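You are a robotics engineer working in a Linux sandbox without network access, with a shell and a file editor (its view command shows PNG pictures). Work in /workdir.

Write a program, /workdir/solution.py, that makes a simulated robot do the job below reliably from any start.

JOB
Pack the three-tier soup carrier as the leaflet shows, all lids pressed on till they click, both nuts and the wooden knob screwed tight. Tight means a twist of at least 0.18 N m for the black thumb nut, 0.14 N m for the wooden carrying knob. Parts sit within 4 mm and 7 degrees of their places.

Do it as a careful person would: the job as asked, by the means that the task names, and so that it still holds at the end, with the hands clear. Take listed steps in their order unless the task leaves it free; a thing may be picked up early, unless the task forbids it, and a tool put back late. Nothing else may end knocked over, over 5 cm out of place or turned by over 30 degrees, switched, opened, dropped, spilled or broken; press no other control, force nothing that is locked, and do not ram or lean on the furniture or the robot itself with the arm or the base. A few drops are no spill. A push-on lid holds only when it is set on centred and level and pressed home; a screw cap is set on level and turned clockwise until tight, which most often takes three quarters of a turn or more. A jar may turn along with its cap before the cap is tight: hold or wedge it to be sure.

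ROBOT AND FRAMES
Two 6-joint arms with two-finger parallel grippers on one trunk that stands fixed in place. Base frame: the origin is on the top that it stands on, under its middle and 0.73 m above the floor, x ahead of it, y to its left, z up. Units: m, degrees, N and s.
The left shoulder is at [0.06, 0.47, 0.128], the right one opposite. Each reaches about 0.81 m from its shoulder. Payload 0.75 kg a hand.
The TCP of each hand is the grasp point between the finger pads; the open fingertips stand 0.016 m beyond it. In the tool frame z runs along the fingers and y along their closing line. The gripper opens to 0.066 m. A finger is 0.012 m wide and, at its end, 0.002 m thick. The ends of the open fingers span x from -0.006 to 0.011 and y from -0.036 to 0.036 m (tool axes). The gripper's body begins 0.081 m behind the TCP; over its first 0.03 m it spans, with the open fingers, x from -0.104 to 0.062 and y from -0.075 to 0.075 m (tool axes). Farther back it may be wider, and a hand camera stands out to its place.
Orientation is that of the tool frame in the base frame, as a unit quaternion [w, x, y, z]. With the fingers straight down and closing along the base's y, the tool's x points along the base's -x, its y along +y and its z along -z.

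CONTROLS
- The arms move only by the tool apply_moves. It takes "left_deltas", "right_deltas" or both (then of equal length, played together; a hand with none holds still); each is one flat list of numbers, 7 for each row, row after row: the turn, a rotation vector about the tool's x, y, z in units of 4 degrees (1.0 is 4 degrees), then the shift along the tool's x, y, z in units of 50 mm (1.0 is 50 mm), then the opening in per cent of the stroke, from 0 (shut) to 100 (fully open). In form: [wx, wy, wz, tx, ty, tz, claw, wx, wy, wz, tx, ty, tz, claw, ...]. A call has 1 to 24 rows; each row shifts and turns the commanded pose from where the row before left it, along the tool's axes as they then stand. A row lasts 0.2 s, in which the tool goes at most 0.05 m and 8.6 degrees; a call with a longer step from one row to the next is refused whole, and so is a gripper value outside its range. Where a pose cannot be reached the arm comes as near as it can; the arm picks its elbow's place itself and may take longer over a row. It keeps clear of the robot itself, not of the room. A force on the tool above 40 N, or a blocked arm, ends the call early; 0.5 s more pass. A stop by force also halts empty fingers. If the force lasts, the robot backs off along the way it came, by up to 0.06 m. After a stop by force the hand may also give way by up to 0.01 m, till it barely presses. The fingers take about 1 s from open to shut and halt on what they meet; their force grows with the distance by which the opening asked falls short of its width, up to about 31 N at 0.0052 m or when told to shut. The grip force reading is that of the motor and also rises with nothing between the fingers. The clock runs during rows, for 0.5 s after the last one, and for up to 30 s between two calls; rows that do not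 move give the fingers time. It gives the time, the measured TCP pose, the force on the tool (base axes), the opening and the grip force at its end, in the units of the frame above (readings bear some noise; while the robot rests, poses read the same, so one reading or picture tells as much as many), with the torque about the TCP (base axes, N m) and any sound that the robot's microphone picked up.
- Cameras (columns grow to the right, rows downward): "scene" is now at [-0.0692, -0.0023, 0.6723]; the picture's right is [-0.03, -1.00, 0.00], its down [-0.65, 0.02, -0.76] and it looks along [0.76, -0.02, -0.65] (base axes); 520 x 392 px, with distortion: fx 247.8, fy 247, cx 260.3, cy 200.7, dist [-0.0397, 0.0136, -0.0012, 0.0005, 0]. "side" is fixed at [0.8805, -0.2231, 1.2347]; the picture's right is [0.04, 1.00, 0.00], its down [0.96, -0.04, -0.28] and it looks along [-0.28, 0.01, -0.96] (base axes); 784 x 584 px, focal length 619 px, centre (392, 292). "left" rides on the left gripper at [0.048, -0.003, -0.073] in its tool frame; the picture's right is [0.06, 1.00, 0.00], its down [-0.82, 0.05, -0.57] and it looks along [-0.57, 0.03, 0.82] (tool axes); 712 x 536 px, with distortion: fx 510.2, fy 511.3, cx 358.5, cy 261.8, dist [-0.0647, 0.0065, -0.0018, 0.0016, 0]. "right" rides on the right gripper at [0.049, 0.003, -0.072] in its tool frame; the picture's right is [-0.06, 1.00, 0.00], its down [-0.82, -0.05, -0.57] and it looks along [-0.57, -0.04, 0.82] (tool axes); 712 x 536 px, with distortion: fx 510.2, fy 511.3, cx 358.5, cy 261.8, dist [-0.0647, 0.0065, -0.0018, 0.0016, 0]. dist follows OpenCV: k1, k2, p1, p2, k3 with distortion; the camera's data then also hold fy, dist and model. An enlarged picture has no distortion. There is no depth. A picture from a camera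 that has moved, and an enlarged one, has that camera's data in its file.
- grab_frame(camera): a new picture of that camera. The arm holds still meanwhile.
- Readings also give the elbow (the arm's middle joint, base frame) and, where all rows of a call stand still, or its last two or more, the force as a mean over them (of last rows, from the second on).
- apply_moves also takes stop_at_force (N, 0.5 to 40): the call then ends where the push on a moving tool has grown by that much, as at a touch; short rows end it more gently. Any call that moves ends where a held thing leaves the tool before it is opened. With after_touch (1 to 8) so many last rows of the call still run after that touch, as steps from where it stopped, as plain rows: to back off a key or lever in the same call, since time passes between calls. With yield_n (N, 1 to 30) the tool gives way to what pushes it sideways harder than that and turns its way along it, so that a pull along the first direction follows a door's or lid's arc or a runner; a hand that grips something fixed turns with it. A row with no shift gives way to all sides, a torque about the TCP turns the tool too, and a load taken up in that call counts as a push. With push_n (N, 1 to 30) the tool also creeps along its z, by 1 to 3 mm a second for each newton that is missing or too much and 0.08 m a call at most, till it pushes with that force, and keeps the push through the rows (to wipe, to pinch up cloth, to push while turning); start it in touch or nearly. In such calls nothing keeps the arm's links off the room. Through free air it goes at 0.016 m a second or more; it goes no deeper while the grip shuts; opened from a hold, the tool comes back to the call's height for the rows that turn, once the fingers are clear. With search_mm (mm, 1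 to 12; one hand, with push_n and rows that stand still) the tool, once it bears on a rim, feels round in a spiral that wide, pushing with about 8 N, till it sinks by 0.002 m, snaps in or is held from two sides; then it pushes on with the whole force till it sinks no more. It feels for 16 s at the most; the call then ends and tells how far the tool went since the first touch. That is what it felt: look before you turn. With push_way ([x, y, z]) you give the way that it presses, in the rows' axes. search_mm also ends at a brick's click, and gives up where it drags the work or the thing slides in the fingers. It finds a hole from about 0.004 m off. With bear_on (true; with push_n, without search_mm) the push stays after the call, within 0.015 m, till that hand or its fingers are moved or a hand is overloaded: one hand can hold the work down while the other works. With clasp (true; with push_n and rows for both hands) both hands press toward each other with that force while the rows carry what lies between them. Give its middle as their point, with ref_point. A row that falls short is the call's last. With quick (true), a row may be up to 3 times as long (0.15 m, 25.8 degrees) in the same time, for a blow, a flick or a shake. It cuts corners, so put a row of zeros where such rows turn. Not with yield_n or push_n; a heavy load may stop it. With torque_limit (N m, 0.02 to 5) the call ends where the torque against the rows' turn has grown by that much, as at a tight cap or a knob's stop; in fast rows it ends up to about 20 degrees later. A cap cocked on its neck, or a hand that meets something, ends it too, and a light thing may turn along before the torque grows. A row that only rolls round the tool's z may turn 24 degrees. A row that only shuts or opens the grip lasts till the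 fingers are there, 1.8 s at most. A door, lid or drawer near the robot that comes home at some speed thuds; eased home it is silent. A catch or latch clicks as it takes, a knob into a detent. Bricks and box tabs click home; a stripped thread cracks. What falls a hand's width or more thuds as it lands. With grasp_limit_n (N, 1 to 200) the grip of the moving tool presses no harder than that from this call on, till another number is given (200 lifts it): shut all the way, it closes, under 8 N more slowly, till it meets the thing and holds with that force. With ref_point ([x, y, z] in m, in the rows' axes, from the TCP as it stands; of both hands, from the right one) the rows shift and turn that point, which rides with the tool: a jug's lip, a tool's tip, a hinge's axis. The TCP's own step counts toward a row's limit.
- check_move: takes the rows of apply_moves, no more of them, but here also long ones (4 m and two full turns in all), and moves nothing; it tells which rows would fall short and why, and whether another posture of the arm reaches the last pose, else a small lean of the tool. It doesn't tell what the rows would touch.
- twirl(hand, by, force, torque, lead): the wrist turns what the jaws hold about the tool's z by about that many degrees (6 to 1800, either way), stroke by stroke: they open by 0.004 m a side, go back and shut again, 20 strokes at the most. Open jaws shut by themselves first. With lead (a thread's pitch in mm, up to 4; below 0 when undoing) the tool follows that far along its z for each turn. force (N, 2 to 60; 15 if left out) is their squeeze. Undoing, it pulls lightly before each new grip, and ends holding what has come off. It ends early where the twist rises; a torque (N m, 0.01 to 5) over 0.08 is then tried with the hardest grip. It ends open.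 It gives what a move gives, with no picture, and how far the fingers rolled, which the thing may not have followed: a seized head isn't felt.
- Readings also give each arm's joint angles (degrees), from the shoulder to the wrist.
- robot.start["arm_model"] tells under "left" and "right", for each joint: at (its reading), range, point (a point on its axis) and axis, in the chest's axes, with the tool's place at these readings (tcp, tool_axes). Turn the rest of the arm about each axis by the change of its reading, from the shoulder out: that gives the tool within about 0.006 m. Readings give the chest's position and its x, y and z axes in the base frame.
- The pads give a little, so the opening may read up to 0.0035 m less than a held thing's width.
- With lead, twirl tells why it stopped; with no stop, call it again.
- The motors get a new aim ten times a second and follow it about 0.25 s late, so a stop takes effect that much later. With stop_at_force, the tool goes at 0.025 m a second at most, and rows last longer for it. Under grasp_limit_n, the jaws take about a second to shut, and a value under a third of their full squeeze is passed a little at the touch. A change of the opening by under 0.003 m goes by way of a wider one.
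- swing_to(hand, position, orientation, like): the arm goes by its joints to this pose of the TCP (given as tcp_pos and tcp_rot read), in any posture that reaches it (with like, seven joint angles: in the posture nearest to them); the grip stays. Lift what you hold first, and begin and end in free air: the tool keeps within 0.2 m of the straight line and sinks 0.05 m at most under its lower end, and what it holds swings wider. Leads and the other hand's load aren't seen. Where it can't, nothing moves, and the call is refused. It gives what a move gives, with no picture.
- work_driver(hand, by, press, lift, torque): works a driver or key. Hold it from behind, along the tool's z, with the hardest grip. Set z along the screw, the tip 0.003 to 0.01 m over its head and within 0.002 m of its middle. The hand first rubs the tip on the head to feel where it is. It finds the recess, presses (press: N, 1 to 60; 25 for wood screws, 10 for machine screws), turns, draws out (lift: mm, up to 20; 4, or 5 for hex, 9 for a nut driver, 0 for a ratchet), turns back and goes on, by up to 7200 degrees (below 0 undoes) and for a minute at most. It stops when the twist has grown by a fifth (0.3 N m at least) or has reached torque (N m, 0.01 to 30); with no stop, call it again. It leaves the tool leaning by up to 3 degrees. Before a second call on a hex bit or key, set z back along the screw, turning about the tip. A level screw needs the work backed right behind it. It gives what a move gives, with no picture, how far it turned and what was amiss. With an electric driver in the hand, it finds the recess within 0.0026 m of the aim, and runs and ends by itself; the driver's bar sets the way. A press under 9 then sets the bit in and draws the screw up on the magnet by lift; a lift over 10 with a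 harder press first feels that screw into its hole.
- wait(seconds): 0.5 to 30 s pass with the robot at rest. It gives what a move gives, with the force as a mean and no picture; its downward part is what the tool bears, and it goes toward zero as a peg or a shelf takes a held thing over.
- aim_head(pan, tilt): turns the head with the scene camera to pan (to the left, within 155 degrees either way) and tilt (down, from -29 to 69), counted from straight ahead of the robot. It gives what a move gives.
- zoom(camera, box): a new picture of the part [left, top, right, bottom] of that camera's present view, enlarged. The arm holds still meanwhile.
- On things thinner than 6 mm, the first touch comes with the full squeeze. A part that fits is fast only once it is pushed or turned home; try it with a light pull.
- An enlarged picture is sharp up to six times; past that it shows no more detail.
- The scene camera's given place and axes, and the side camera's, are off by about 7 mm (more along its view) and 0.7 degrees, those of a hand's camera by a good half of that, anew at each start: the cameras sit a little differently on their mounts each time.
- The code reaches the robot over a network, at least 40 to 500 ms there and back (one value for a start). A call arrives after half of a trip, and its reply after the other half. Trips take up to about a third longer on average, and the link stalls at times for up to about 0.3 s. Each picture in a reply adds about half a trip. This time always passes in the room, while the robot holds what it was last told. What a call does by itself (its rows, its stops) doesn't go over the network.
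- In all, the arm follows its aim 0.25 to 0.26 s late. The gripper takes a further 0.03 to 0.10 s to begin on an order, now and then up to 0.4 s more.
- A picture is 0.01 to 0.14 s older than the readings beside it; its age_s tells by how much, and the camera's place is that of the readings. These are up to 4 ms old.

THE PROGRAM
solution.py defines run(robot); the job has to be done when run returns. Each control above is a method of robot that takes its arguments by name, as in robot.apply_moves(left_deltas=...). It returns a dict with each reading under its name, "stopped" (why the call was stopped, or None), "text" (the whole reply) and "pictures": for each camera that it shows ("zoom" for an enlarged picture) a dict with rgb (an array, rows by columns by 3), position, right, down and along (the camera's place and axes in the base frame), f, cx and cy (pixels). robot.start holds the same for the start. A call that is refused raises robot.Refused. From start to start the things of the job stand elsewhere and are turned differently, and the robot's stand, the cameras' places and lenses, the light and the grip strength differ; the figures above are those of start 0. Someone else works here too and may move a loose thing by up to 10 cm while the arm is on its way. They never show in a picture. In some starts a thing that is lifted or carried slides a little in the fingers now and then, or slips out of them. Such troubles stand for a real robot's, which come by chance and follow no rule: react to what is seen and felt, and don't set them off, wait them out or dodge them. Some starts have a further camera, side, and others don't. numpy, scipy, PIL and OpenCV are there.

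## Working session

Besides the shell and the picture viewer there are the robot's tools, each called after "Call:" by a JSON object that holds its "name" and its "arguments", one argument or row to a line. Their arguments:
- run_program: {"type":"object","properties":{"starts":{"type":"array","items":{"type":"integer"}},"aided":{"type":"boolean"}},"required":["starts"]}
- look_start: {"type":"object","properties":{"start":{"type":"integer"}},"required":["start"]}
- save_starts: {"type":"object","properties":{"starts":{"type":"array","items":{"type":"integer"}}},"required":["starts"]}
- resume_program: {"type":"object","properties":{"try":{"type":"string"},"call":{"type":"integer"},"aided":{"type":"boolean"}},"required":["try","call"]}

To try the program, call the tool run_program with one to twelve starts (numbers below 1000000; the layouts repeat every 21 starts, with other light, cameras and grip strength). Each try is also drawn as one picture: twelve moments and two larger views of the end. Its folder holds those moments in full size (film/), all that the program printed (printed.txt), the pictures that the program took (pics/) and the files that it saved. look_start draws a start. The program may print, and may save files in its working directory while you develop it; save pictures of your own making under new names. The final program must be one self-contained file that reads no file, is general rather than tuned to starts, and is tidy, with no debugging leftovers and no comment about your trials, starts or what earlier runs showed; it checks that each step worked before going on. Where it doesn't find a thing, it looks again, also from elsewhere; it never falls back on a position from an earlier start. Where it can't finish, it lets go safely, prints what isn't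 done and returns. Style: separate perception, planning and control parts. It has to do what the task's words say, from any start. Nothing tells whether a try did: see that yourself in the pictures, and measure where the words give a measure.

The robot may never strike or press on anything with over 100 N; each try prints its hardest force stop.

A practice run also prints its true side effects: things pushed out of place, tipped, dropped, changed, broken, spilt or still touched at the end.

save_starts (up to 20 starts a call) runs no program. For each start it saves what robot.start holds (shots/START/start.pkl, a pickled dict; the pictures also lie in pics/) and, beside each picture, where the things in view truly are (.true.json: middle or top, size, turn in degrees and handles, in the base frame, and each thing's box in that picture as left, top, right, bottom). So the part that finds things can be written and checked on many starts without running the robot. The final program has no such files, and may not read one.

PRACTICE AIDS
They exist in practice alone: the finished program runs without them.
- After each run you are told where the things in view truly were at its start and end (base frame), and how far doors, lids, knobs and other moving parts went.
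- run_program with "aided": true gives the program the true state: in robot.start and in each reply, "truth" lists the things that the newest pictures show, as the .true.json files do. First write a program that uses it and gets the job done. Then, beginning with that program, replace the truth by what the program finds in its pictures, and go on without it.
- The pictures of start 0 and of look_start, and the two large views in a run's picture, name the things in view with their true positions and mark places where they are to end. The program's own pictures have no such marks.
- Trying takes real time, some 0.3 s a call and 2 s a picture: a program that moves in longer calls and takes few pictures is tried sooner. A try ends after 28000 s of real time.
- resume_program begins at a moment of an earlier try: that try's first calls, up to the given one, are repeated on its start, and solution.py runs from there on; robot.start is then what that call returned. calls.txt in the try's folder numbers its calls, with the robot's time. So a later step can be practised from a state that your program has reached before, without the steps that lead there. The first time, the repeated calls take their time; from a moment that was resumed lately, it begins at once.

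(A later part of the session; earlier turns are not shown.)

```bash
cd /workdir; cat src/h_grips.py
```

```text
from g_paths import *

# =============================================================================
# Planning: grips, and how to bring a thing to its place
# =============================================================================

PAD = np.array([2, 0, 8]) * MM
SPREAD_TO_TAKE, SPREAD_TO_LEAVE = 12 * MM, 5 * MM
FREE = 12 * MM
MOVE_COST, DROP_COST = 2.0, 0.2 / MM
PITCHES = (-20, -10, 0, 10, 20, 30, 38, 45, 50, 54, 57, 60)

# tool: the tool's pose in the thing's frame. width: what is between the pads.
# slouch: the tilt with which the thing is let fall flat, where the hand would else meet the table.
Grip = collections.namedtuple("Grip", "tool width cost slouch")
# One end of a move: the tool's pose there, and the height from which it comes straight down.
End = collections.namedtuple("End", "cost tool rise")
NO_END = End(np.inf, None, 0.0)


def grips_at(spot, yaws, width, pitches=PITCHES, cost=0.0):
    """Grips, leaning by the pitches toward the yaws, whose fingertips come down to a spot (millimetres, degrees)."""
    grips = []
    for yaw, pitch in itertools.product(yaws, pitches):
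        axes = rot_z(yaw * DEG) @ rot_y(np.pi - pitch * DEG)
        tips = (FINGER_CORNERS[:4] - PAD) @ axes[2]
        tool = make_pose(np.multiply(spot, MM) - axes @ PAD - UP * tips.min(), axes)
        grips.append(Grip(tool, width * MM, cost + ((pitch - 10) / 60) ** 2, (pitch - 50) * DEG * (60 < pitch < 90)))
    return grips


WALL_GRIPS = [grip for bearing in range(45, 136, 15) for grip in grips_at(
    rot_z(bearing * DEG) @ [58.7, 0, 33.5], (bearing - 90, bearing + 90), 2.5, (0, 15, 30, 40, 50), ((bearing - 90) / 70) ** 2)]
GRIPS = {
    BLUE_TIN: WALL_GRIPS, GREEN_TIN: WALL_GRIPS, RED_TIN: WALL_GRIPS,
    ROLL: grips_at((0, 0, 7), [0], 38.8, (-15, 15, *PITCHES, 70, 80)),
    POT: grips_at((0, 0, 13), [0], 42, (*PITCHES, 65, 72)),
    POT_LID: grips_at((0, 0, 3), [0], 48.8, (*PITCHES, 67, 74, 81)),
    PHIAL: grips_at((0, 0, 26), [0], 19.2) + grips_at((0, 0, 13), [0], 18, (38, 45, 52, 58, 90, 110, 125, 135), 0.1),
    STEEL_LID: grips_at((0, 0, 10), [0], 27.6),
    NUT: grips_at((0, 0, 3), [0], 28.2, (*PITCHES, 67, 74, 81, 88)),
    KNOB: grips_at((0, 0, 13), [0], 37.6, (*PITCHES, 65)),
    YOKE: [grip for x in (0, 22, -22) for grip in grips_at((x, 0, -2 if x else 0), (0, 180), 24)],
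    SPOON: grips_at((0, 0, 130), (0, 180), 4.4) + grips_at((0, 0, 88), (0, 180), 3, (60, 70))
    + grips_at((0, 0, 117), (90, 270), 32, cost=1.0)}


def likenesses(kind, pose, slouch=0.0):
    """The poses in which a thing looks as it does in this one, each tipped by slouch."""
    if kind.period:
        turns = np.arange(0, 2 * np.pi - 0.01, kind.period)
    else:
        turns = np.arange(0, 360, 15) * DEG + np.arctan2(pose[2, 1], pose[2, 0]) * (tilt_of(pose) > 10 * DEG)
    lift = UP * kind.foot * np.sin(slouch)
    return [pose @ make_pose(lift, rot_z(turn) @ rot_y(slouch)) for turn in turns]


def nearest_likeness(kind, pose, near):
    turn = yaw_of(inverse(pose) @ near)
    return pose @ make_pose(axes=rot_z(turn - wrap(turn, kind.period) if kind.period else turn))


def awkwardness(q):
    """The cost of a posture: high near the joints' limits, and with the wrist wound up."""
    if q is None:
        return np.inf
    slack = np.minimum(q - JOINT_LOW, JOINT_HIGH - q)
    return 2.5 * np.exp(-slack / (8 * DEG)).sum() + 0.15 * q[3] ** 2 + 0.04 * q[5] ** 2


def tightness(fingers, ground, palm):
    """The cost of the hand's clearances."""
    if fingers < 0.2 * MM or ground < 0.7 * MM or palm < 2 * MM:
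        return np.inf
    return 3 * (np.exp(-fingers / (2.5 * MM)) + np.exp(-ground / MM) + np.exp(-palm / (5 * MM)))


def free_rise(room, kind, pose):
    """How far a thing has to be lifted to be clear of all others."""
    skin = apply(pose, kind.skin[::2])
    rises = np.arange(0.02, 0.2, 0.006)
    return next((rise for rise in rises if room.tree.query(skin + rise * UP, distance_upper_bound=FREE)[0].min() > 0.8 * FREE), rises[-1])


def come_down(room, tool, opening, least_rise, worst):
    """The end at a tool pose, unless it costs more than worst."""
    cost, step = 0.0, least_rise / np.ceil(least_rise / 0.02)
    for rise in np.arange(0, least_rise + 0.12, step):
        raised = shifted(tool, rise * UP)
        q = room.arm.joints(raised)
        if q is None:
            return End(cost + 0.5, tool, rise - step) if rise > least_rise + MM else NO_END
        fingers, ground, palm = room.around_hand(raised, opening)
        palm = min(palm, room.around_links(q))
        cost = max(cost, awkwardness(q) + tightness(fingers, ground, palm))
        if cost >= worst:
            return NO_END
        if rise > least_rise - MM and min(fingers, ground, palm) > FREE:
            break
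    return End(cost, tool, rise)


def best_end(room, poses, grip, spread, least_rise):
    """The best way for the room's arm to have a thing at one of the poses, with that grip."""
    best = NO_END
    options = [(awkwardness(room.arm.joints(pose @ grip.tool)), pose @ grip.tool) for pose in poses]
    for least, tool in sorted(options, key=rank):
        if least < best.cost:
            best = min(best, come_down(room, tool, grip.width + spread, least_rise, best.cost), key=rank)
    return best


class Stop:
    """A pose at which a thing is taken or left, with the best end there for each arm and grip."""

    def __init__(self, rooms, kind, pose, spread=SPREAD_TO_TAKE, rest=False):
        self.pose = pose
        poses, rise = likenesses(kind, pose), free_rise(rooms[0], kind, pose)
        self.ends = [best_end(room, likenesses(kind, pose, grip.slouch) if rest and grip.slouch else poses, grip, spread, rise)
                     for room in rooms for grip in GRIPS[kind]]
        self.costs = np.array([end.cost for end in self.ends]) + [grip.cost / 2 for _ in rooms for grip in GRIPS[kind]]

    def to(self, other):
        """The cost of one move from here to another stop."""
        return np.min(self.costs + other.costs) + MOVE_COST

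    def by_a_rest_to(self, other):
        """About what it costs at the least to get to another stop with a change of grip on the way."""
        return self.costs.min() + other.costs.min() + 2.5 * MOVE_COST


def rooms_without(world, thing, further=()):
    return [Room(world, arm, thing, False, further) for arm in world.arms.values()]


def first_stop(world, thing):
    return Stop(rooms_without(world, thing), thing.kind, thing.pose)


def last_stop(rooms, seat):
    """The stop at which a part is let go at its seat, no higher above it than need be."""
    best = (np.inf, None)
    for drop in seat.drops:
        if best[0] > 2 + DROP_COST * drop:
            stop = Stop(rooms, seat.kind, shifted(seat.pose, drop * UP), SPREAD_TO_LEAVE)
            best = min((stop.costs.min() + DROP_COST * drop, stop), best, key=rank)
    return best[1]


def resting_places(world, thing, room):
    """A few level poses with free space around them: near one arm, near the other, and between them."""
    kind = thing.kind
    spots = grid([0.2, -0.5], [0.64, 0.5], 0.015)
    space = cKDTree(room.points[room.points[:, 2] < 0.2, :2]).query(spots)[0] - kind.radius
    gaps = world.off_board(spots)
    level = (gaps < -max(kind.foot, 0.4 * kind.radius) - 0.004) | (gaps > kind.radius + 0.008)
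    spots, space, gaps = (values[level & (space > 0.01)] for values in (spots, space, gaps))
    spans = np.array([norm(spots - arm.chain.shoulder[:2]) for arm in world.arms.values()]).T
    costs = 4 * np.exp(-space / 0.02) + 2 * norm(spots - thing.middle[:2]) + 30 * np.maximum(0.36 - spans.min(1), 0)
    reaches = [pair[::way] for pair in ((0.52, 2), (0.57, 0.72), (0.62, 0.72), (0.59, 0.62), (0.66, 0.7)) for way in (1, -1)]
    chosen = {np.argmin(costs + 60 * np.maximum(spans - reach, 0).sum(1)) for reach in reaches if len(spots)}
    stances = [rot_z(turn) for turn in np.arange(0, kind.period or 1, 60 * DEG)]
    if kind is PHIAL and tilt_of(thing.pose) > 45 * DEG:
        stances += [rot_z(turn * DEG) @ rot_x(np.pi / 2) for turn in (-35, 35)]
    return [make_pose([*spots[i], BOARD_TOP * (gaps[i] < 0) - (kind.surface @ axes[2]).min()], axes) for i in chosen for axes in stances]


# One move of a thing, with the cost of all that bring it to its goal, and whether it is the last of them.
Move = collections.namedtuple("Move", "cost thing arm grip take goal last")


def plan_move(world, thing, finish, reserved=()):
    """The first of the moves that bring a thing to its last stop; with reserved points, one to a rest clear of them."""
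    start = first_stop(world, thing)
    rooms = rooms_without(world, thing, reserved)
    left = {} if reserved else {finish: 0.0}
    if reserved or thing.kind is not SPOON and start.to(finish) > start.by_a_rest_to(finish):
        rests = [Stop(rooms, thing.kind, pose, rest=True) for pose in resting_places(world, thing, rooms[0])]
        left.update({rest: min(rest.to(finish), 100 if reserved else np.inf, *(rest.to(other) + other.to(finish) for other in rests))
                     for rest in rests})
    cost, stop = min(((start.to(stop) + left[stop], stop) for stop in left), key=rank, default=(np.inf, None))
    if cost == np.inf:
        raise Unable(f"no hand can {'take' if start.costs.min() == np.inf else 'place'} the {thing.name}")
    way = np.argmin(start.costs + stop.costs)
    room, grip = list(itertools.product(rooms, GRIPS[thing.kind]))[way]
    return Move(cost, thing, room.arm, grip, start.ends[way], stop.pose, stop is finish)


def plan_end(world, arm, thing, poses, grip, spread):
    """The best end at one of the poses, as things stand now."""
    room = Room(world, arm, thing)
    end = best_end(room, poses, grip, spread, free_rise(room, thing.kind, poses[0]))
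    if end is NO_END:
        raise Unable(f"there is no room or reach for the hand at the {thing.name}")
    return end


def viewpoints(world, arm, middle, radius, tool):
    """Yields clear tool poses, turned about as the given one, from which the hand's camera shows a ball."""
    room = Room(world, arm)
    sight = rot_y(-23 * DEG) @ UP
    pitch = np.arcsin(-tool[2, 0])
    for stretch, most in itertools.product((1, 1.3, 1.7, 2.2), np.array([15, 30, 45]) * DEG):
        axes = tool[:3, :3] @ rot_y(max(pitch - most, 0))
        pose = make_pose(middle - axes @ (CAMERA_IN_TOOL + sight * stretch * (0.12 + radius)), axes)
        q = arm.joints(pose)
        if awkwardness(q) < 2.5 and room.clearance(q, FULL_OPENING, None) > TRAVEL_MARGIN:
            yield pose


# -----------------------------------------------------------------------------
# The places in the carrier
# -----------------------------------------------------------------------------

class Place:
    """A pose that is fixed to a thing, with the play that a part has there (millimetres)."""

    def __init__(self, base, position, play):
        self.base, self.relative, self.play = base, make_pose(np.multiply(position, MM)), play * MM

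    @property
    def pose(self):
        return self.base.pose @ self.relative


class Seat(Place):
    """Where a part belongs. On its way down, it meets an edge at each gate, the last of them depth above the seat."""

    def __init__(self, kind, base, position, depth, play, gates=(), drops=(0,)):
        super().__init__(base, position, play)
        self.kind, self.drops, self.part = kind, np.multiply(drops, MM), None
        self.gates = [*gates, Place(base, np.add(position, UP * depth), play)]


def leaflet_seats(frame):
    """Yields the seats in the leaflet's order; each must have its part before the next is drawn."""
    rods = [Place(frame, (0, 0, 150), 4.5), Place(frame, (0, 0, 133), 2.2)]
    yield (blue := Seat(BLUE_TIN, frame, (0, 0, 8), 0, 2.2, rods))
    for x, y in itertools.product((24, -24), repeat=2):
        yield Seat(ROLL, blue.part, (x, y, 6), 18, 2.5, drops=(9, 14, 20, 28))
    yield (green := Seat(GREEN_TIN, blue.part, (0, 0, 46), 4.2, 1.2, rods))
    pots = [Seat(POT, green.part, (x, 0, 6), 4.1, 1.5) for x in (28, -28)]
    yield from pots
    for pot in pots:
        yield Seat(POT_LID, pot.part, (0, 0, 17), 12, 1.2)
    for y in (39, -39):
        yield Seat(PHIAL, green.part, (0, y, 6), 10, 1.8)
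    yield (red := Seat(RED_TIN, green.part, (0, 0, 46), 4.2, 1.2, rods))
    yield Seat(STEEL_LID, red.part, (0, 0, 45), 5.2, 1.4)
    yield (yoke := Seat(YOKE, frame, (0, 0, 170), 17, 1.3))
    for x in (ROD_X, -ROD_X):
        yield Seat(NUT, frame, (x, 0, 174.2), 13, 1.2)
    yield Seat(SPOON, frame, (0, SOCKET_Y, 8), 34, 1.3, drops=(4, 12, 20))
    yield Seat(KNOB, yoke.part, (0, 0, 4.2), 13, 1.2)


# -----------------------------------------------------------------------------
# Where the frame is to stand while it is packed
# -----------------------------------------------------------------------------

SMALL_KINDS = (POT_LID, POT, ROLL, KNOB, PHIAL, NUT)
ROD_GRIPS = [grips_at((x, 0, 143), np.arange(-75, 76, 15) + 180 * (x > 0), 10.4, (35, 45, 55)) for x in (ROD_X, -ROD_X)]


def stations(world):
    """Poses for the frame between the boards, as near an arm as the larger things allow, the most promising first."""
    larger = np.vstack([apply(thing.pose, thing.kind.skin) for thing in world.known()
                        if thing.kind not in (FRAME, BOARD, *SMALL_KINDS)])
    spots = grid([0.3, -0.2], [0.62, 0.2], 0.003)
    spots = spots[np.minimum(cKDTree(larger[:, :2]).query(spots)[0] - 0.004, world.off_board(spots)) > FRAME.radius + 0.005]
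    options = []
    for arm, turn in itertools.product(world.arms.values() if len(spots) else (), np.array([0, 30, -30, 55, -55]) * DEG):
        spot = spots[norm(spots - arm.chain.shoulder[:2]).argmin()]
        way, yaw = spot - arm.chain.shoulder[:2], yaw_of(world.of(FRAME)[0].pose) + turn
        askew = abs(np.cos(yaw - np.arctan2(way[1], way[0])))
        options.append((norm(way) - 0.03 * way[1] + 0.02 * abs(turn) + 0.03 * askew, make_pose([*spot, 0], rot_z(yaw))))
    return [pose for _, pose in sorted(options, key=rank)]


def loose(world, kind):
    """The things of a kind that are not in the carrier, the nearest to an arm first."""
    things = [thing for thing in world.of(kind) if thing.found and not thing.seated]
    return sorted(things, key=lambda thing: min(norm(thing.middle - arm.chain.shoulder) for arm in world.arms.values()))


class Rehearsal:
    """Packs the carrier in thought, with the frame at a station.

    early: the things that are easier to take before the frame is moved. late: those best taken right after that.
    reserved: points of the packed carrier and of the frame's way.
    """

    def __init__(self, world, station):
        self.station, self.troubles, self.finishes, self.early, self.late = station, [], {}, [], []
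        disc = np.vstack([ring(radius, 8, 60) for radius in np.linspace(20, FRAME.radius / MM, 4)])
        self.way = np.vstack([middle + disc for middle in np.linspace(world.of(FRAME)[0].pose[:3, 3], station[:3, 3], 8)])
        moved = copy.deepcopy(world)
        moved.of(FRAME)[0].relative = station
        packed = copy.deepcopy(moved)
        for seat in leaflet_seats(packed.of(FRAME)[0]):
            seat.part = part = [*loose(packed, seat.kind), *(thing for thing in packed.of(seat.kind) if not thing.found)][0]
            self.finishes[seat.kind] = finish = last_stop(rooms_without(packed, part), seat)
            self.troubles.append(finish.costs.min() + DROP_COST * (finish.pose[2, 3] - seat.pose[2, 3] - seat.drops[0]))
            if part.found:
                start = first_stop(packed, part)
                self.troubles.append(start.to(finish) - MOVE_COST if seat.kind is SPOON else start.costs.min())
                number = packed.things.index(part)
                for moment, things in ((moved, self.late), (world, self.early)):
                    if seat.kind in SMALL_KINDS and self.troubles[-1] > 2.5:
                        cost = first_stop(moment, moment.things[number]).costs.min() + 0.7
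                        things += [world.things[number]] * bool(cost < self.troubles[-1])
                        self.troubles[-1] = min(cost, self.troubles[-1])
            part.relative, part.parent, part.seated = seat.pose, None, True
        self.reserved = [self.way, *(apply(thing.pose, thing.kind.skin) for thing in packed.of(FRAME, GREEN_TIN, RED_TIN))]
        self.cost = norm(np.minimum(self.troubles, 50))

    def in_the_way(self, thing):
        return cKDTree(self.way[:, :2]).query(apply(thing.pose, thing.kind.surface)[:, :2])[0].min() < 0.007


def plan_station(world):
    """The rehearsal at the first station from which packing is easy, or else at the best."""
    rehearsals = []
    for station in stations(world):
        rehearsals.append(Rehearsal(world, station))
        best = min(rehearsals, key=lambda rehearsal: rehearsal.cost)
        if max(best.troubles) < 3 + 0.7 * len(rehearsals):
            break
    if not rehearsals:
        raise Unable("there is no room for the frame")
    return best


def plan_carry(world, frame, station):
    """For each arm, a grip on a rod that serves from where the frame is to the station."""
    def best(room, grips):
        return min(((sum(best_end(room, [pose], grip, 0.02, 0.045).cost for pose in (frame.pose, station)) + grip.cost, grip)
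                    for grip in grips), key=rank)

    rooms = rooms_without(world, frame)
    pairs = [[best(*choice) for choice in zip(rooms, ROD_GRIPS[::way])] for way in (1, -1)]
    cost, pair = min(((sum(map(rank, pair)), pair) for pair in pairs), key=rank)
    if cost == np.inf:
        raise Unable("the hands cannot take the frame")
    return {room.arm: grip for room, (_, grip) in zip(rooms, pair)}
```

```bash
cd /workdir; cat src/i_control.py src/j_looking.py src/k_skills.py src/l_job.py
```

```text
from h_grips import *

# =============================================================================
# Control: the calls to the robot, and the soft joints
# =============================================================================

JOINT_SIGNS = {"left": np.array([-1, 1, 1, -1, 1, -1]), "right": np.ones(6)}
GIVE = np.array([0.2, 0.125, 0.12, 0.7, 0.9, 1.5]) * DEG
FRICTION = np.array([0.12, 0.15, 0.1, 0.22, 0.2, 0.2]) * DEG
LOADED_FRICTION = np.array([0, 0.085, 0.085, 0, 0, 0]) * DEG
JOINT_LEVERS = np.array([0.55, 0.55, 0.35, 0.2, 0.2, 0.08])
ROW_SHIFT, ROW_TURN, MOST_ROWS = 0.033, 6 * DEG, 24


def read_joints(reading, side, chain):
    """The joint angles that best agree with the rounded readings of joints, tool and elbow."""
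    q = np.delete(reading[f"{side}_joint angles"], 2) * DEG * JOINT_SIGNS[side]
    read = make_pose(reading[f"{side}_tcp_pos"], Rotation.from_quat(np.roll(reading[f"{side}_tcp_rot"], -1)).as_matrix())
    tool, points, axes = chain.links(q)
    elbow = np.c_[np.cross(axes[:2], points[2] - points[0]).T, np.zeros((3, 4))]
    weights = np.repeat([10, 0.7, 10], 3)
    slopes = np.vstack([chain.jacobian(q), elbow]) * weights[:, None]
    misses = np.r_[difference(read, tool), reading[f"{side}_elbow"] - points[2]] * weights
    return q + np.linalg.solve(slopes.T @ slopes + np.eye(6), slopes.T @ misses)


class Hand:
    """One arm with its gripper: what it was last told, and what it holds."""

    def __init__(self, side, arm):
        self.side, self.arm, self.held = side, arm, None
        self.aim, self.aim_known, self.opening = arm.q, False, FULL_OPENING

    @property
    def load(self):
        return self.held and (self.held.kind, self.held.relative)

    def lead(self, q, ways=0, push=(0, 0, 0)):
        """The aim that brings the joints, moving these ways, to q, with the tool pushing with that force."""
        torques = self.arm.chain.weight_torques(q, self.arm.load) - push @ self.arm.chain.jacobian(q)[:3]
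        return q + ways * (FRICTION + LOADED_FRICTION * np.abs(torques)) - GIVE * torques

    def leads(self, postures):
        """The aims that take the joints through the postures and leave them at ease in the last."""
        steps = np.diff([self.arm.q, *postures], axis=0)
        ways = np.sign(steps) * (np.abs(steps) * JOINT_LEVERS > 0.03 * np.max(np.abs(steps) * JOINT_LEVERS, 1)[:, None])
        aims = [self.lead(q, way) for q, way in zip(postures, ways)]
        return [*aims, aims[-1], self.lead(postures[-1])]

    def rows(self, aims):
        tools = [self.arm.chain.tool(aim) for aim in (self.aim, *aims)]
        steps = [inverse(before) @ after for before, after in zip(tools, tools[1:])]
        claw = min(100 * self.opening / FULL_OPENING, 100)
        return np.ravel([[*rotation_vector(step[:3, :3]) / (4 * DEG), *step[:3, 3] / 0.05, claw] for step in steps]).round(7).tolist()

    def efforts(self, path):
        """How many rows each step of a joint path takes at full speed."""
        tools = [self.arm.chain.tool(q) for q in path]
        changes = np.array([difference(*pair) for pair in zip(tools[1:], tools)])
        turns = np.maximum(norm(changes[:, 3:]), np.abs(np.diff(path, axis=0)).max(1) / 1.5)
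        return np.maximum(norm(changes[:, :3]) / ROW_SHIFT, turns / ROW_TURN) + 1e-6


def paced(paths, speed):
    """Yields pieces of the hands' joint paths, row by row, that each start and end gently and fit in one call."""
    marks = np.r_[0, np.cumsum(np.max([hand.efforts(path) for hand, path in paths.items()], 0))] / speed
    pieces = int(np.ceil(marks[-1] / 18))
    for count in itertools.count(2):
        steps = np.minimum(np.minimum(np.arange(count), np.arange(count)[::-1]) * 0.28 + 0.16, 1)
        if steps.sum() >= marks[-1] / pieces:
            break
    for piece in range(pieces):
        at = (piece + np.cumsum(steps) / steps.sum()) * marks[-1] / pieces
        yield {hand: list(np.transpose([np.interp(at, marks, joint) for joint in path.T])) for hand, path in paths.items()}


class Driver:
    """Makes the calls to the robot, and keeps the world's arms up to date with its readings."""

    def __init__(self, robot):
        self.robot, self.reading = robot, robot.start
        arms, cameras = {}, {"scene": Camera("scene", None)}
        for side in SIDES:
            chain = Chain(np.add(self.reading["chest position"], self.reading["arm_model"][side]["point"][1]))
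            arms[side] = ArmModel(chain, read_joints(self.reading, side, chain))
            mount = inverse(arms[side].pose) @ read_camera_pose(robot.grab_frame(camera=side)["pictures"][side])
            cameras[side] = Camera(side, mount, arms[side])
        self.world = World(arms, cameras)
        self.hands = {arm: Hand(side, arm) for side, arm in arms.items()}

    def call(self, name, **arguments):
        try:
            reply = getattr(self.robot, name)(**arguments)
        except self.robot.Refused as refusal:
            raise Unable(f"the robot refused: {refusal}") from None
        if "clock" in reply:
            self.reading = reply
            for side, arm in self.world.arms.items():
                self.world.filter.move(arm, read_joints(reply, side, arm.chain), reply[f"{side}_opening"])
        return reply

    def play(self, aims, **options):
        """Sends each hand's aims as rows; returns why the call was stopped, or None."""
        stopped = self.call("apply_moves", **{f"{hand.side}_deltas": hand.rows(aims[hand]) for hand in aims}, **options)["stopped"]
        for hand in aims:
            hand.aim, hand.aim_known = (hand.arm.q, False) if stopped else (aims[hand][-1], hand.aim_known)
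        return stopped

    def play_through(self, aims, **options):
        if stopped := self.play(aims, **options):
            raise Unable(stopped)

    def fix_aim(self, hand):
        """Tells the arm to stay where it is, which makes its commanded pose known."""
        aim = hand.lead(hand.arm.q)
        tool = hand.arm.chain.tool(aim)
        reply = self.call("swing_to", hand=hand.side, position=tool[:3, 3].tolist(),
                          orientation=np.roll(Rotation.from_matrix(tool[:3, :3]).as_quat(), 1).tolist(),
                          like=list(self.reading[f"{hand.side}_joint angles"]))
        hand.aim, hand.aim_known = (hand.arm.q, False) if reply["stopped"] else (aim, True)

    def follow(self, legs, speed=1.0):
        """Moves through legs, each of which holds a joint path for the same hands."""
        batches = []
        for piece in (piece for paths in legs for piece in paced(paths, speed)):
            if batches and all(len(batches[-1][hand]) + len(piece[hand]) + 2 <= MOST_ROWS for hand in piece):
                batches[-1] = {hand: batches[-1][hand] + piece[hand] for hand in piece}
            else:
                batches.append(piece)
        for batch in batches:
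            self.play_through({hand: hand.leads(postures) for hand, postures in batch.items()})

    def slide(self, hand, tool, speed=0.5):
        """Takes the tool straight to a pose."""
        path = line(hand.arm, tool)
        if path is None:
            raise Unable("the way is out of reach")
        self.follow([{hand: path}], speed)

    def travel(self, hand, tool):
        """Takes the tool to a pose, clear of everything."""
        if not hand.aim_known:
            self.fix_aim(hand)
        q = hand.arm.joints(tool)
        if q is None:
            raise Unable("the place is out of reach")
        paths = route(Room(self.world, hand.arm), hand.arm.q, q, max(hand.opening, hand.arm.opening), hand.load)
        self.follow([{hand: path} for path in paths], 0.6 if hand.held and hand.held.kind.mass > 0.1 else 1.0)

    def settle(self, hand, tool, points, tolerance):
        """Nudges the joints until some points, given in the tool frame, are where that pose has them."""
        arm, goal = hand.arm, hand.arm.joints(tool)
        if goal is None:
            raise Unable("the place is out of reach")
        extra = np.zeros((3, 6))
        for attempt in range(9):
            misses = (apply(arm.pose, points) - apply(tool, points)) * [1, 1, 0.5]
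            if norm(misses).max() < tolerance * (1 + 0.08 * attempt):
                break
            ways = (np.sign(goal - arm.q) * (np.abs(goal - arm.q) * JOINT_LEVERS > 0.3 * tolerance)).astype(int)
            kick = hand.lead(goal, 0.95 * ways) + extra[ways, range(6)]
            self.play_through({hand: [kick, kick, *[hand.lead(goal)] * 2]})
            extra[ways, range(6)] += np.clip(0.5 * (goal - arm.q), -0.3 * DEG, 0.3 * DEG) * np.abs(ways)

    def sink(self, hand, depth, push=0.0):
        """Lowers the tool by the shoulder alone, which leaves the other joints stuck where they are."""
        goal = hand.arm.lowered(hand.arm.q, depth)
        aims = [hand.lead(hand.arm.q + share * (goal - hand.arm.q), SHOULDER) for share in (0.4, 0.75, 1, 1)]
        self.play_through({hand: [*aims, *[hand.lead(goal)] * 2]})

    def set_fingers(self, hands, opening, squeeze=200):
        for hand in hands:
            hand.opening = opening
        self.play_through({hand: [hand.aim] * 2 for hand in hands}, grasp_limit_n=squeeze)
from i_control import *

# =============================================================================
# Control: looking
# =============================================================================

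HEAD_TILT = 48
# The middles and half widths of the parts of the table of which the head takes enlarged pictures.
TILES = (((0.57, 0.33), 0.25), ((0.57, 0), 0.23), ((0.57, -0.33), 0.25), ((0.31, 0.3), 0.26), ((0.31, -0.3), 0.26))
# Where the right hand goes for the survey and where it looks from there; the left one mirrors it.
LOOKOUTS = (((0.32, -0.42), (0.43, -0.46)), ((0.445, -0.436), (0.62, -0.42)), ((0.5, -0.35), (0.42, -0.15)),
            ((0.43, -0.28), (0.62, -0.18)), ((0.45, -0.2), (0.5, -0.4)), ((0.33, -0.17), (0.6, 0.0)),
            ((0.32, -0.21), (0.4, -0.05)), ((0.29, -0.34), (0.33, -0.28)))
LOOKOUT_HEIGHT = 0.26


def lookout(hand, place, target):
    """The tool pose over a place from which the hand's camera looks at a spot of the table."""
    mirror = [1, -np.sign(hand.arm.chain.shoulder[1])]
    way = np.subtract(target, place) * mirror
    pitch = np.arctan2(norm(way) + 0.048, LOOKOUT_HEIGHT + 0.073) - CAMERA_PITCH
    return make_pose([*np.multiply(place, mirror), LOOKOUT_HEIGHT], rot_z(np.arctan2(way[1], way[0])) @ rot_y(np.pi - pitch))


class Looker:
    """Takes pictures, from wherever they are needed, and hands them to the world."""

    def __init__(self, driver):
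        self.driver, self.world = driver, driver.world
        driver.call("aim_head", pan=0, tilt=HEAD_TILT)
        self.frames = {camera: self.picture(camera) for camera in self.world.cameras.values()}
        self.head = self.world.cameras["scene"]
        self.head.relative = self.frames[self.head].pose

    def picture(self, camera, box=None):
        reply = self.driver.call("zoom", camera=camera.name, box=box) if box else self.driver.call("grab_frame", camera=camera.name)
        picture, arm = reply["pictures"]["zoom" if box else camera.name], camera.parent
        if arm and (q := arm.chain.joints(read_camera_pose(picture) @ inverse(camera.read_mount))) is not None:
            self.world.filter.move(arm, q, arm.opening)
        return View(picture, camera, {side: (arm.q, arm.opening) for side, arm in self.world.arms.items()})

    def preview(self, camera):
        """An old picture of the camera, set to where the camera is now."""
        view = self.frames[camera]
        view.postures = {}
        self.world.enter(view)
        return view

    def close_up(self, camera, middle, half_width):
        view = self.preview(camera)
        half = view.size / 2 * np.clip(half_width * view.f / view.depth(middle) / view.centre[0], 1 / 6, 1)
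        centre = np.clip(view.project(middle), half, view.size - half)
        return self.picture(camera, np.r_[centre - half, centre + half].astype(int).tolist() if half[0] < 0.4 * view.size[0] else None)

    def look(self, thing, hand, all_eyes=False):
        """Looks at a thing and those around it, with the hand's camera or all; tells whether it is as believed."""
        own = self.world.cameras[hand.side]
        confirmed = False
        for camera in [own, *(other for other in self.frames if all_eyes and other is not own)]:
            if camera is own or self.world.shown_share(self.preview(camera), thing) > 0.1:
                view = self.picture(own) if camera is own else self.close_up(camera, thing.middle, 0.13)
                self.world.enter(view)
                near = [other for other in self.world.known() if other.kind not in (BOARD, LEAFLET) and (
                    other is thing or norm(other.middle - thing.middle) < 0.2 and self.world.shown_share(view, other) > 0.06)]
                confirmed |= self.world.observe(view, near)[thing].good
        return confirmed

    def park(self, hand):
        self.driver.travel(hand, lookout(hand, (0.35, -0.41), (0.43, -0.1)))

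    def survey(self):
        """Looks over the whole table with all cameras, and finds the things on it."""
        hands = list(self.driver.hands.values())
        for hand in hands:
            self.driver.fix_aim(hand)
            self.driver.slide(hand, shifted(hand.arm.pose, UP * max(LOOKOUT_HEIGHT - hand.arm.pose[2, 3], 0.005)))
            self.park(hand)
        overview = self.picture(self.head)
        views = [self.close_up(self.head, np.array([*middle, 0.02]), half_width) for middle, half_width in TILES]
        spots = grid([0.3, -0.5, -MM], [0.7, 0.5, MM], 0.01)
        self.head.table_colour = table_colour([overview, *views], spots)
        self.world.sketch(overview, views)
        for hand in hands:
            for place, target in LOOKOUTS:
                with contextlib.suppress(Unable):
                    self.driver.travel(hand, lookout(hand, place, target))
                    views.append(self.picture(self.world.cameras[hand.side]))
            self.park(hand)
            camera = self.world.cameras[hand.side]
            camera.table_colour = table_colour([view for view in views if view.camera is camera], spots)
        with self.world.looking_back():
            self.world.calibrate(views)
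            self.world.review(views)
            self.world.complete(views)
        return views
from j_looking import *

# =============================================================================
# Control: taking, placing, pressing and screwing
# =============================================================================

SQUEEZES = {ROLL: 4.5, POT: 14, PHIAL: 14}
HOVER = 3.5 * MM


def guide_points(thing):
    """The points of a held thing that have to meet their places, in the tool frame."""
    reach = ROD_X * MM if thing.kind.period and thing.kind is not SPOON else 0
    return apply(thing.relative, [[reach, 0, 0], [-reach, 0, 0]])


class Worker:
    def __init__(self, robot):
        self.driver = Driver(robot)
        self.looker = Looker(self.driver)
        self.world, self.filter, self.hands = self.driver.world, self.driver.world.filter, self.driver.hands
        self.busy = set()

    def use(self, arm):
        """The arm's hand, once the other one is out of the way."""
        for other in self.busy - {arm}:
            self.looker.park(self.hands[other])
        self.busy = {arm}
        return self.hands[arm]

    def go_and_look(self, hand, thing, tool):
        hand.opening = FULL_OPENING
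        middle = (thing.middle + apply(tool, PAD)) / 2
        for pose in viewpoints(self.world, hand.arm, middle, thing.kind.shape.radius, tool):
            with contextlib.suppress(Unable):
                self.driver.travel(hand, pose)
                break
        return self.looker.look(thing, hand)

    def reach_for(self, hand, end, opening):
        """Brings the open fingers down around a thing."""
        hand.opening = opening
        self.driver.travel(hand, shifted(end.tool, end.rise * UP))
        tolerance = (1.0 if end.cost > 1.2 else 1.8) * MM
        for rise in (min(end.rise, 0.025), 0):
            self.driver.slide(hand, shifted(end.tool, rise * UP))
            self.driver.settle(hand, shifted(end.tool, rise * UP), [PAD], tolerance if rise else 1.2 * MM)

    def take(self, move):
        thing, grip, hand = move.thing, move.grip, self.use(move.arm)
        self.filter.loosen(thing, sigmas(0.7, 0.1, 0.2, 0.7))
        if not self.go_and_look(hand, thing, move.take.tool):
            raise Unable(f"the {thing.name} is not where it was")
        end = plan_end(self.world, hand.arm, thing, likenesses(thing.kind, thing.pose), grip, SPREAD_TO_TAKE)
        self.reach_for(hand, end, grip.width + SPREAD_TO_TAKE)
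        self.driver.set_fingers([hand], 0, SQUEEZES.get(thing.kind, 200))
        if not -5.5 * MM < hand.arm.opening - grip.width < 3 * MM:
            self.driver.set_fingers([hand], grip.width + SPREAD_TO_TAKE)
            self.driver.slide(hand, shifted(end.tool, end.rise * UP))
            raise Unable(f"the fingers missed the {thing.name}")
        self.filter.attach(thing, hand.arm)
        hand.held, thing.seated = thing, False
        hand.arm.load = (thing.kind.mass, apply(thing.relative, thing.kind.shape.middle))
        self.driver.slide(hand, shifted(end.tool, end.rise * UP))
        self.filter.loosen(thing, sigmas(1.5, 1.5, 3, 3))
        if not self.looker.look(thing, hand, all_eyes=thing.kind not in SMALL_KINDS):
            raise Unable(f"the {thing.name} is not in the hand as it should be")
        return hand

    def pass_gate(self, hand, gate, depth):
        """Lines the held thing up over an edge and lowers it past; tells whether it went."""
        thing, arm = hand.held, hand.arm
        for rough in (True, False):
            q = arm.joints(nearest_likeness(thing.kind, gate.pose, thing.pose) @ inverse(thing.relative))
            if q is None:
                raise Unable("the place is out of reach")
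            hover = arm.tool(arm.lowered(q, -HOVER))
            if rough:
                self.driver.slide(hand, hover)
                self.filter.loosen(thing, sigmas(0.3, 0.3, 0.4, 0.4))
                self.looker.look(thing, hand, all_eyes=True)
        self.driver.settle(hand, hover, guide_points(thing), 0.4 * gate.play)
        self.driver.sink(hand, thing.pose[2, 3] - gate.pose[2, 3] + depth)
        self.filter.loosen(thing, sigmas(0.7, 1, 1.5, 1))
        self.looker.look(thing, hand)
        return (apply(arm.pose, guide_points(thing))[:, 2] - gate.pose[2, 3]).max() < -0.4 * depth

    def put(self, hand, move, seat):
        thing, grip, driver = hand.held, move.grip, self.driver
        held = grip._replace(tool=inverse(thing.relative))
        poses = likenesses(thing.kind, move.goal, 0 if move.last else grip.slouch)
        end = plan_end(self.world, hand.arm, thing, poses, held, SPREAD_TO_LEAVE)
        goal = end.tool @ thing.relative
        driver.travel(hand, shifted(end.tool, end.rise * UP))
        self.filter.loosen(thing, sigmas(1, 1, 1.5, 1.5))
        self.looker.look(thing, hand, all_eyes=move.last)
        for gate in seat.gates if move.last else ():
            depth = gate.pose[2, 3] - goal[2, 3]
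            if depth > MM:
                for _ in range(4):
                    if self.pass_gate(hand, gate, min(depth + MM, 8 * MM)):
                        break
                else:
                    raise Unable(f"the {thing.name} does not go in")
        if move.last:
            goal = shifted(nearest_likeness(thing.kind, seat.pose, goal), UP * (move.goal[2, 3] - seat.pose[2, 3]) * (seat.drops[0] > 0))
        if thing.pose[2, 3] > goal[2, 3] + 2 * MM and thing.kind not in (NUT, KNOB):
            driver.slide(hand, shifted(goal, -0.5 * MM * UP) @ inverse(thing.relative), 0.35)
        return end

    def let_go(self, hand, grip, end, base):
        thing = hand.held
        self.driver.set_fingers([hand], grip.width + SPREAD_TO_LEAVE)
        self.filter.attach(thing, base)
        hand.held = hand.arm.load = None
        self.driver.slide(hand, shifted(hand.arm.pose, UP * (end.tool[2, 3] + end.rise - hand.arm.pose[2, 3])))
from k_skills import *


class Job:
    def __init__(self, robot):
        self.worker = Worker(robot)
        self.world = self.worker.world
        self.frame = self.world.of(FRAME)[0]
        self.parts = []

    def shift(self, move, seat=None):
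        worker, thing = self.worker, move.thing
        hand = worker.take(move)
        self.mark('taken')
        end = worker.put(hand, move, seat)
        self.mark('put')
        worker.let_go(hand, move.grip, end, seat.base if move.last else None)
        goal = seat.pose if move.last else move.goal
        pose = make_pose([*thing.pose[:2, 3], goal[2, 3]], nearest_likeness(thing.kind, goal, thing.pose)[:3, :3])
        thing.relative = inverse(thing.parent.pose) @ pose if thing.parent else pose
        self.world.filter.loosen(thing, sigmas(1.5, 1, 1.5, 1.5))
        return worker.go_and_look(hand, thing, end.tool) and worker.looker.look(thing, hand, True)

    def carry(self):
        worker, frame, station, driver = self.worker, self.frame, self.plan.station, self.worker.driver
        grips = {worker.hands[arm]: grip for arm, grip in plan_carry(self.world, frame, station).items()}
        for hand, grip in grips.items():
            worker.go_and_look(hand, frame, frame.pose @ grip.tool)
        worker.busy = set(worker.hands)
        for hand, grip in grips.items():
            worker.reach_for(hand, End(0, frame.pose @ grip.tool, 0.045), 0.035)
        driver.set_fingers(grips, 0)
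        start = frame.pose
        stops = [start, shifted(start, 0.014 * UP), shifted(station, 0.014 * UP), shifted(station, -0.001 * UP)]
        for hand in grips:
            hand.arm.load = (FRAME.mass / 2, PAD)
        driver.follow([{hand: follow(hand.arm, [changed(a, difference(b, a) * share) @ grip.tool for share in np.linspace(0, 1, 12)])
                        for hand, grip in grips.items()} for a, b in zip(stops, stops[1:])], 0.35)
        for hand in grips:
            hand.arm.load = None
        driver.play_through({hand: [hand.lead(hand.arm.q)] * 2 for hand in grips})
        driver.set_fingers(grips, 0.04)
        frame.relative = station
        self.world.filter.loosen(frame, sigmas(3, 0.2, 0.1, 2))
        for hand, grip in grips.items():
            driver.slide(hand, shifted(hand.arm.pose, 0.045 * UP))
            worker.go_and_look(hand, frame, frame.pose @ grip.tool)

    def run(self):
        self.worker.looker.survey()
        self.mark('surveyed')
        self.go_on()

    def go_on(self):
        world = self.world
        if not hasattr(self, 'plan'):
            plan = plan_station(world)
            for thing in world.of(*SMALL_KINDS):
                if thing in plan.early or plan.in_the_way(thing):
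                    self.shift(plan_move(world, thing, plan.finishes[thing.kind], plan.reserved))
                    self.mark('aside')
            self.plan = plan
            self.carry()
            self.mark('carried')
        for number, seat in enumerate(leaflet_seats(self.frame)):
            while number >= len(self.parts):
                thing = loose(world, seat.kind)[0]
                move = plan_move(world, thing, last_stop(rooms_without(world, thing), seat))
                self.shift(move, seat)
                if move.last:
                    thing.seated = True
                    self.parts.append(thing)
                    print('  SEAT', thing.name, difference(thing.pose, nearest_likeness(thing.kind, seat.pose, thing.pose)) / np.repeat([MM, DEG], 3))
                self.mark('done')
            seat.part = self.parts[number]

    def mark(self, name):
        pass
```

```bash
cd /workdir; cat dev/harness.py dev/ed.py dev/fake.py dev/tr.py dev/st.py mont.py
```

```text
"""Dev wrapper: logging to log.txt, overlays in ov/, checkpoints for resume."""
import os;os.environ['OMP_NUM_THREADS']=os.environ['OPENBLAS_NUM_THREADS']='1'
import sys,pickle,time,re,glob,shutil,traceback
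if os.path.basename(os.getcwd())!='workdir' and not os.path.exists('src'): shutil.copytree('/workdir/src','src',ignore=shutil.ignore_patterns('__pycache__'))
sys.path.insert(0,os.path.abspath('src'));sys.dont_write_bytecode=True
from l_job import *
import c_parts,l_job,k_skills,h_grips,j_looking
cv2.setNumThreads(1);np.set_printoptions(precision=1,suppress=True,linewidth=200,floatmode='fixed')
class S: n=0;clock=0;log=None;robot=None;job=None;last=None;cams={}
UN=np.repeat([MM,DEG],3)
def f1(v): return '['+' '.join('%.1f'%x for x in np.ravel(v))+']'
def log(*a):
    if S.log is None: S.log=open('log.txt','w',buffering=1)
    print(S.n,'%.0fs'%S.clock,*[f1(x) if isinstance(x,np.ndarray) else x for x in a],file=S.log)
class Spy:
    def __init__(s,r): s.r=r;s.start=r.start;s.Refused=r.Refused
    def __getattr__(s,name):
        def f(**a):
            S.n+=1
            try: r=getattr(s.r,name)(**a)
            except s.Refused as e: log('REFUSED',name,e);raise
            S.last=r
            if 'clock' in r:
                S.clock=r['clock']
                ex=[x for x in r['text'].split('\n') if not re.match(r'(clock|left_|right_|chest|head pan|left joints allow|right joints allow|stops so far)',x) and 'mean' not in x]
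                if ex: log('TEXT',name,ex)
            return r
        return f
class P(pickle.Pickler):
    def persistent_id(s,o):
        if isinstance(o,Kind): return next(k for k,v in vars(c_parts).items() if v is o)
        if isinstance(o,Spy): return 'robot'
        if isinstance(o,(Patch,Shape)): return 'none'
class U(pickle.Unpickler):
    def persistent_load(s,k): return S.robot if k=='robot' else None if k=='none' else getattr(c_parts,k)
def mark(job,name):
    if 'clock' not in S.last: job.worker.driver.call('wait',seconds=.5)
    os.makedirs('ck',exist_ok=True);P(open(f'ck/{S.n}_{S.clock:.1f}_{name}.pkl','wb')).dump(job);log('MARK',name,'cpu',round(time.process_time()))
    if name=='surveyed': P(open('world.pkl','wb')).dump(job.world);log('missing',[t.name for t in job.world.things if not t.found])
def wrapm(cls,name,before=None,after=None):
    o=getattr(cls,name)
    def f(*a,**k):
        c=before and before(*a,**k)
        r=o(*a,**k)
        if after: after(c,r,*a,**k)
        return r
    setattr(cls,name,f)
def overlay(W,v,fits):
    im=v.rgb[...,::-1].copy();p=Patch.__new__(Patch);p.view,p.pose,p.rgb,p.f,p.centre=v,v.pose,v.rgb,v.f,v.centre
    for t,f in fits.items():
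        px=p.outline(t.kind.shape,t.pose,f.things[v],4)[1]
        for x,y in np.rint(px).astype(int): im[y,x]=(0,255,0) if f.good else (0,0,255)
    os.makedirs('ov',exist_ok=True);cv2.imwrite(f'ov/{S.n}.jpg',im,[cv2.IMWRITE_JPEG_QUALITY,92,cv2.IMWRITE_JPEG_SAMPLING_FACTOR,cv2.IMWRITE_JPEG_SAMPLING_FACTOR_444])
def obs(c,fits,W,v,things):
    if getattr(S,'target',None) not in fits: return
    f=fits[S.target];bad=[f'{t.name} q{g.quality:.2f} v{g.seen:.2f} s{g.surprise:.0f}' for t,g in fits.items() if t is not S.target and not g.good and g.seen>.3]
    log('    see',v.camera.name,S.target.name,'ok' if f.good else 'BAD',f'q{f.quality:.2f} v{f.seen:.2f} s{f.surprise:.1f}',f.change/UN,f'+{sum(g.good for g in fits.values())-f.good}',*bad);overlay(W,v,fits)
wrapm(World,'observe',None,obs)
wrapm(Looker,'look',lambda s,t,*a,**k:setattr(S,'target',t),lambda *a,**k:setattr(S,'target',None))
wrapm(Driver,'settle',lambda s,h,tool,pts,tol:(S.n,(apply(h.arm.pose,pts)-apply(tool,pts)).mean(0)/MM),lambda c,r,s,h,tool,pts,tol:log('    settle',S.n-c[0],c[1],'->',(apply(h.arm.pose,pts)-apply(tool,pts)).mean(0)/MM) if S.n>c[0] else 0)
wrapm(Driver,'set_fingers',None,lambda c,r,s,hs,o,*a,**k:o or log('    fingers',np.array([h.arm.opening/MM for h in hs])))
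def gdesc(g): return 'pitch %.0f at %s'%(np.arctan2(-g.tool[2,0],-g.tool[2,2])/DEG,f1(g.tool[:3,3]/MM))
wrapm(Worker,'take',lambda s,m:log('MOVE',m.thing.name,s.hands[m.arm].side,gdesc(m.grip),'cost %.1f/%.1f'%(m.take.cost,m.cost),m.thing.pose[:3,3]/MM,'tilt %.0f'%(tilt_of(m.thing.pose)/DEG),'->',m.goal[:3,3]/MM,'SEAT' if m.last else 'rest'))
wrapm(Worker,'pass_gate',None,lambda c,r,s,h,g,*a:log('  gate',r,difference(h.held.pose,nearest_likeness(h.held.kind,g.pose,h.held.pose))/UN))
oi=Unable.__init__
def ui(s,*a): oi(s,*a);log('UNABLE',*a,[f.name for f in traceback.extract_stack()[-5:-1]])
Unable.__init__=ui
Job.mark=mark
def load(robot):
    S.robot=Spy(robot);S.last=robot.start;S.clock=robot.start['clock']
    for f in sorted(glob.glob('/workdir/runs/*/ck/*.pkl'),key=lambda f:(round(abs(float(os.path.basename(f).split('_')[1])-S.clock),1),-os.path.getmtime(f)))[:6]:
        job=U(open(f,'rb')).load();r=job.worker.driver.reading
        if max(norm(np.subtract(r[h+'_tcp_pos'],robot.start[h+'_tcp_pos'])) for h in SIDES)<.003:
            S.n=int(os.path.basename(f).split('_')[0]);S.job=job;log('resumed',f);return job
    raise Exception('no checkpoint')
def main(robot,resume=None):
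    try:
        if robot.start['clock']>1: job=load(robot);(resume or Job.go_on)(job)
        else: S.robot=Spy(robot);S.job=Job(S.robot);S.job.run()
    except Exception: log(traceback.format_exc());print(traceback.format_exc()[-700:])
def sub(f,a,b):
    import glob
    f=glob.glob(f'/workdir/src/{f}*.py')[0] if len(f)==1 else f
    s=open(f).read();assert s.count(a)==1,(f,s.count(a),a);open(f,'w').write(s.replace(a,b))
def redef(f,name,new):
    """replace a def/class (name or Class.method) by new text"""
    import glob,ast
    f=glob.glob(f'/workdir/src/{f}*.py')[0];s=open(f).read();n=ast.parse(s)
    for part in name.split('.'): n=[x for x in n.body if getattr(x,'name',0)==part][0]
    L=s.split('\n');a=min([n.lineno]+[d.lineno for d in n.decorator_list])-1
    L[a:n.end_lineno+(0 if new else 1)]=new.strip('\n').split('\n') if new else [];open(f,'w').write('\n'.join(L))
"""blind dry run: python dev/fake.py S  (log in /tmp/fakeS/log.txt)"""
import sys;sys.path.insert(0,'/workdir/dev')
from harness import *
import harness
class Fake:
    class Refused(Exception): pass
    def __init__(s,W):
        s.C={h:a.chain for h,a in W.arms.items()};s.q={h:a.q.copy() for h,a in W.arms.items()};s.cmd={h:s.C[h].tool(s.q[h]) for h in SIDES};s.o={h:FULL_OPENING for h in SIDES};s.t=0;s.W=W;s.width=0;s.start=s.read()
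    def read(s):
        r=dict(clock=s.t,stopped=None,text='clock')
        for h in SIDES:
            T,Pp,_=s.C[h].links(s.q[h]);r.update({h+'_tcp_pos':T[:3,3],h+'_tcp_rot':np.roll(Rotation.from_matrix(T[:3,:3]).as_quat(),1),h+'_elbow':Pp[2],h+'_opening':s.o[h],h+'_joint angles':np.insert(s.q[h]*JOINT_SIGNS[h]/DEG,2,0),h+'_ft_force':np.zeros(3),h+'_ft_torque':np.zeros(3)})
        return r
    def swing_to(s,hand,position,orientation,like): s.cmd[hand]=make_pose(position,Rotation.from_quat(np.roll(orientation,-1)).as_matrix());s.t+=1;return s.read()
    def wait(s,seconds): s.t+=seconds;return s.read()
    def apply_moves(s,**a):
        for h in SIDES:
            R=np.reshape(a.get(h+'_deltas',[]),(-1,7));assert len(R)<=24
            if len(R): s.t+=len(R)*.2+.8
            for r in R:
                assert norm(r[3:6])<=1 and (norm(r[:3])*4<=8.6*(1+2*a.get('quick',0)) or abs(r[2])<=6 and norm(r[[0,1,3,4,5]])<1e-6),r
                s.cmd[h]=s.cmd[h]@make_pose(r[3:6]*.05,rotation(r[:3]*4*DEG));c=s.C[h].joints(s.cmd[h]);t=s.C[h].weight_torques(c,s.W.arms[h].load);c=c+GIVE*t;b=FRICTION+LOADED_FRICTION*abs(t)
                s.q[h]=np.clip(s.q[h],c-b,c+b);s.o[h]=r[6]/100*FULL_OPENING or s.width
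        return s.read()
if __name__=='__main__':
  for st in sys.argv[1:]:
    W=U(open(sorted(glob.glob(f'/workdir/runs/*_start{st}/world.pkl'))[-1],'rb')).load();os.makedirs(f'/tmp/fake{st}',exist_ok=True);os.chdir(f'/tmp/fake{st}');S.log=None;S.n=0
    F=Fake(W);S.robot=Spy(F)
    def dinit(s,robot): s.robot,s.reading,s.world=robot,F.start,W;s.hands={a:Hand(h,a) for h,a in W.arms.items()}
    def linit(s,d): s.driver,s.world=d,W
    Driver.__init__=dinit;Looker.__init__=linit;Looker.survey=lambda s:0;Looker.look=lambda *a,**k:True;Job.mark=lambda *a:0
    wrapm(Worker,'take',lambda s,m:setattr(F,'width',m.grip.width-MM));wrapm(Job,'carry',lambda *a:setattr(F,'width',.009))
    if os.path.exists('/workdir/dev/fakex.py'): exec(open('/workdir/dev/fakex.py').read())
    t=time.time()
    try: Job(S.robot).run()
    except Exception: print(traceback.format_exc()[-600:])
    L=open('log.txt').read();print(st,'calls',S.n,'sim',round(F.t),'cpu',round(time.time()-t),'moves',L.count('MOVE'),[l for l in L.split('\n') if 'UNABLE' in l][:8])
import json,glob
def truth(s):
    U={}
    for f in glob.glob(f'/workdir/shots/{s%21}/pics/*.true.json'):
        for t in json.load(open(f))['things']: U[t['name'],tuple(t['centre'])]=t
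    return list(U.values())
import os;os.environ['OMP_NUM_THREADS']=os.environ['OPENBLAS_NUM_THREADS']='1'
import sys,pickle,time,glob,importlib;sys.path.insert(0,'/workdir/src');sys.path.insert(0,'/workdir/dev')
from h_grips import *
import c_parts
np.set_printoptions(precision=2,suppress=True,linewidth=200);cv2.setNumThreads(1)
class U(pickle.Unpickler):
    def persistent_load(s,k): return getattr(c_parts,k)
def world(s): return U(open(sorted(glob.glob(f'/workdir/runs/*_start{s}/world.pkl'))[-1],'rb')).load()
import sys,cv2,numpy as np,os
# usage: mont.py out cols scale files...
out,cols,scale=sys.argv[1],int(sys.argv[2]),float(sys.argv[3])
ims=[]
for f in sys.argv[4:]:
    im=cv2.imread(f)
    im=cv2.resize(im,None,fx=scale,fy=scale,interpolation=cv2.INTER_AREA)
    cv2.putText(im,os.path.basename(f)[:-4],(3,14),0,0.5,(0,255,255),1)
    ims.append(im)
h=max(i.shape[0] for i in ims);w=max(i.shape[1] for i in ims)
rows=(len(ims)+cols-1)//cols
M=np.zeros((rows*h,cols*w,3),np.uint8)
for k,i in enumerate(ims):
    M[k//cols*h:k//cols*h+i.shape[0],k%cols*w:k%cols*w+i.shape[1]]=i
cv2.imwrite(out,M)
```

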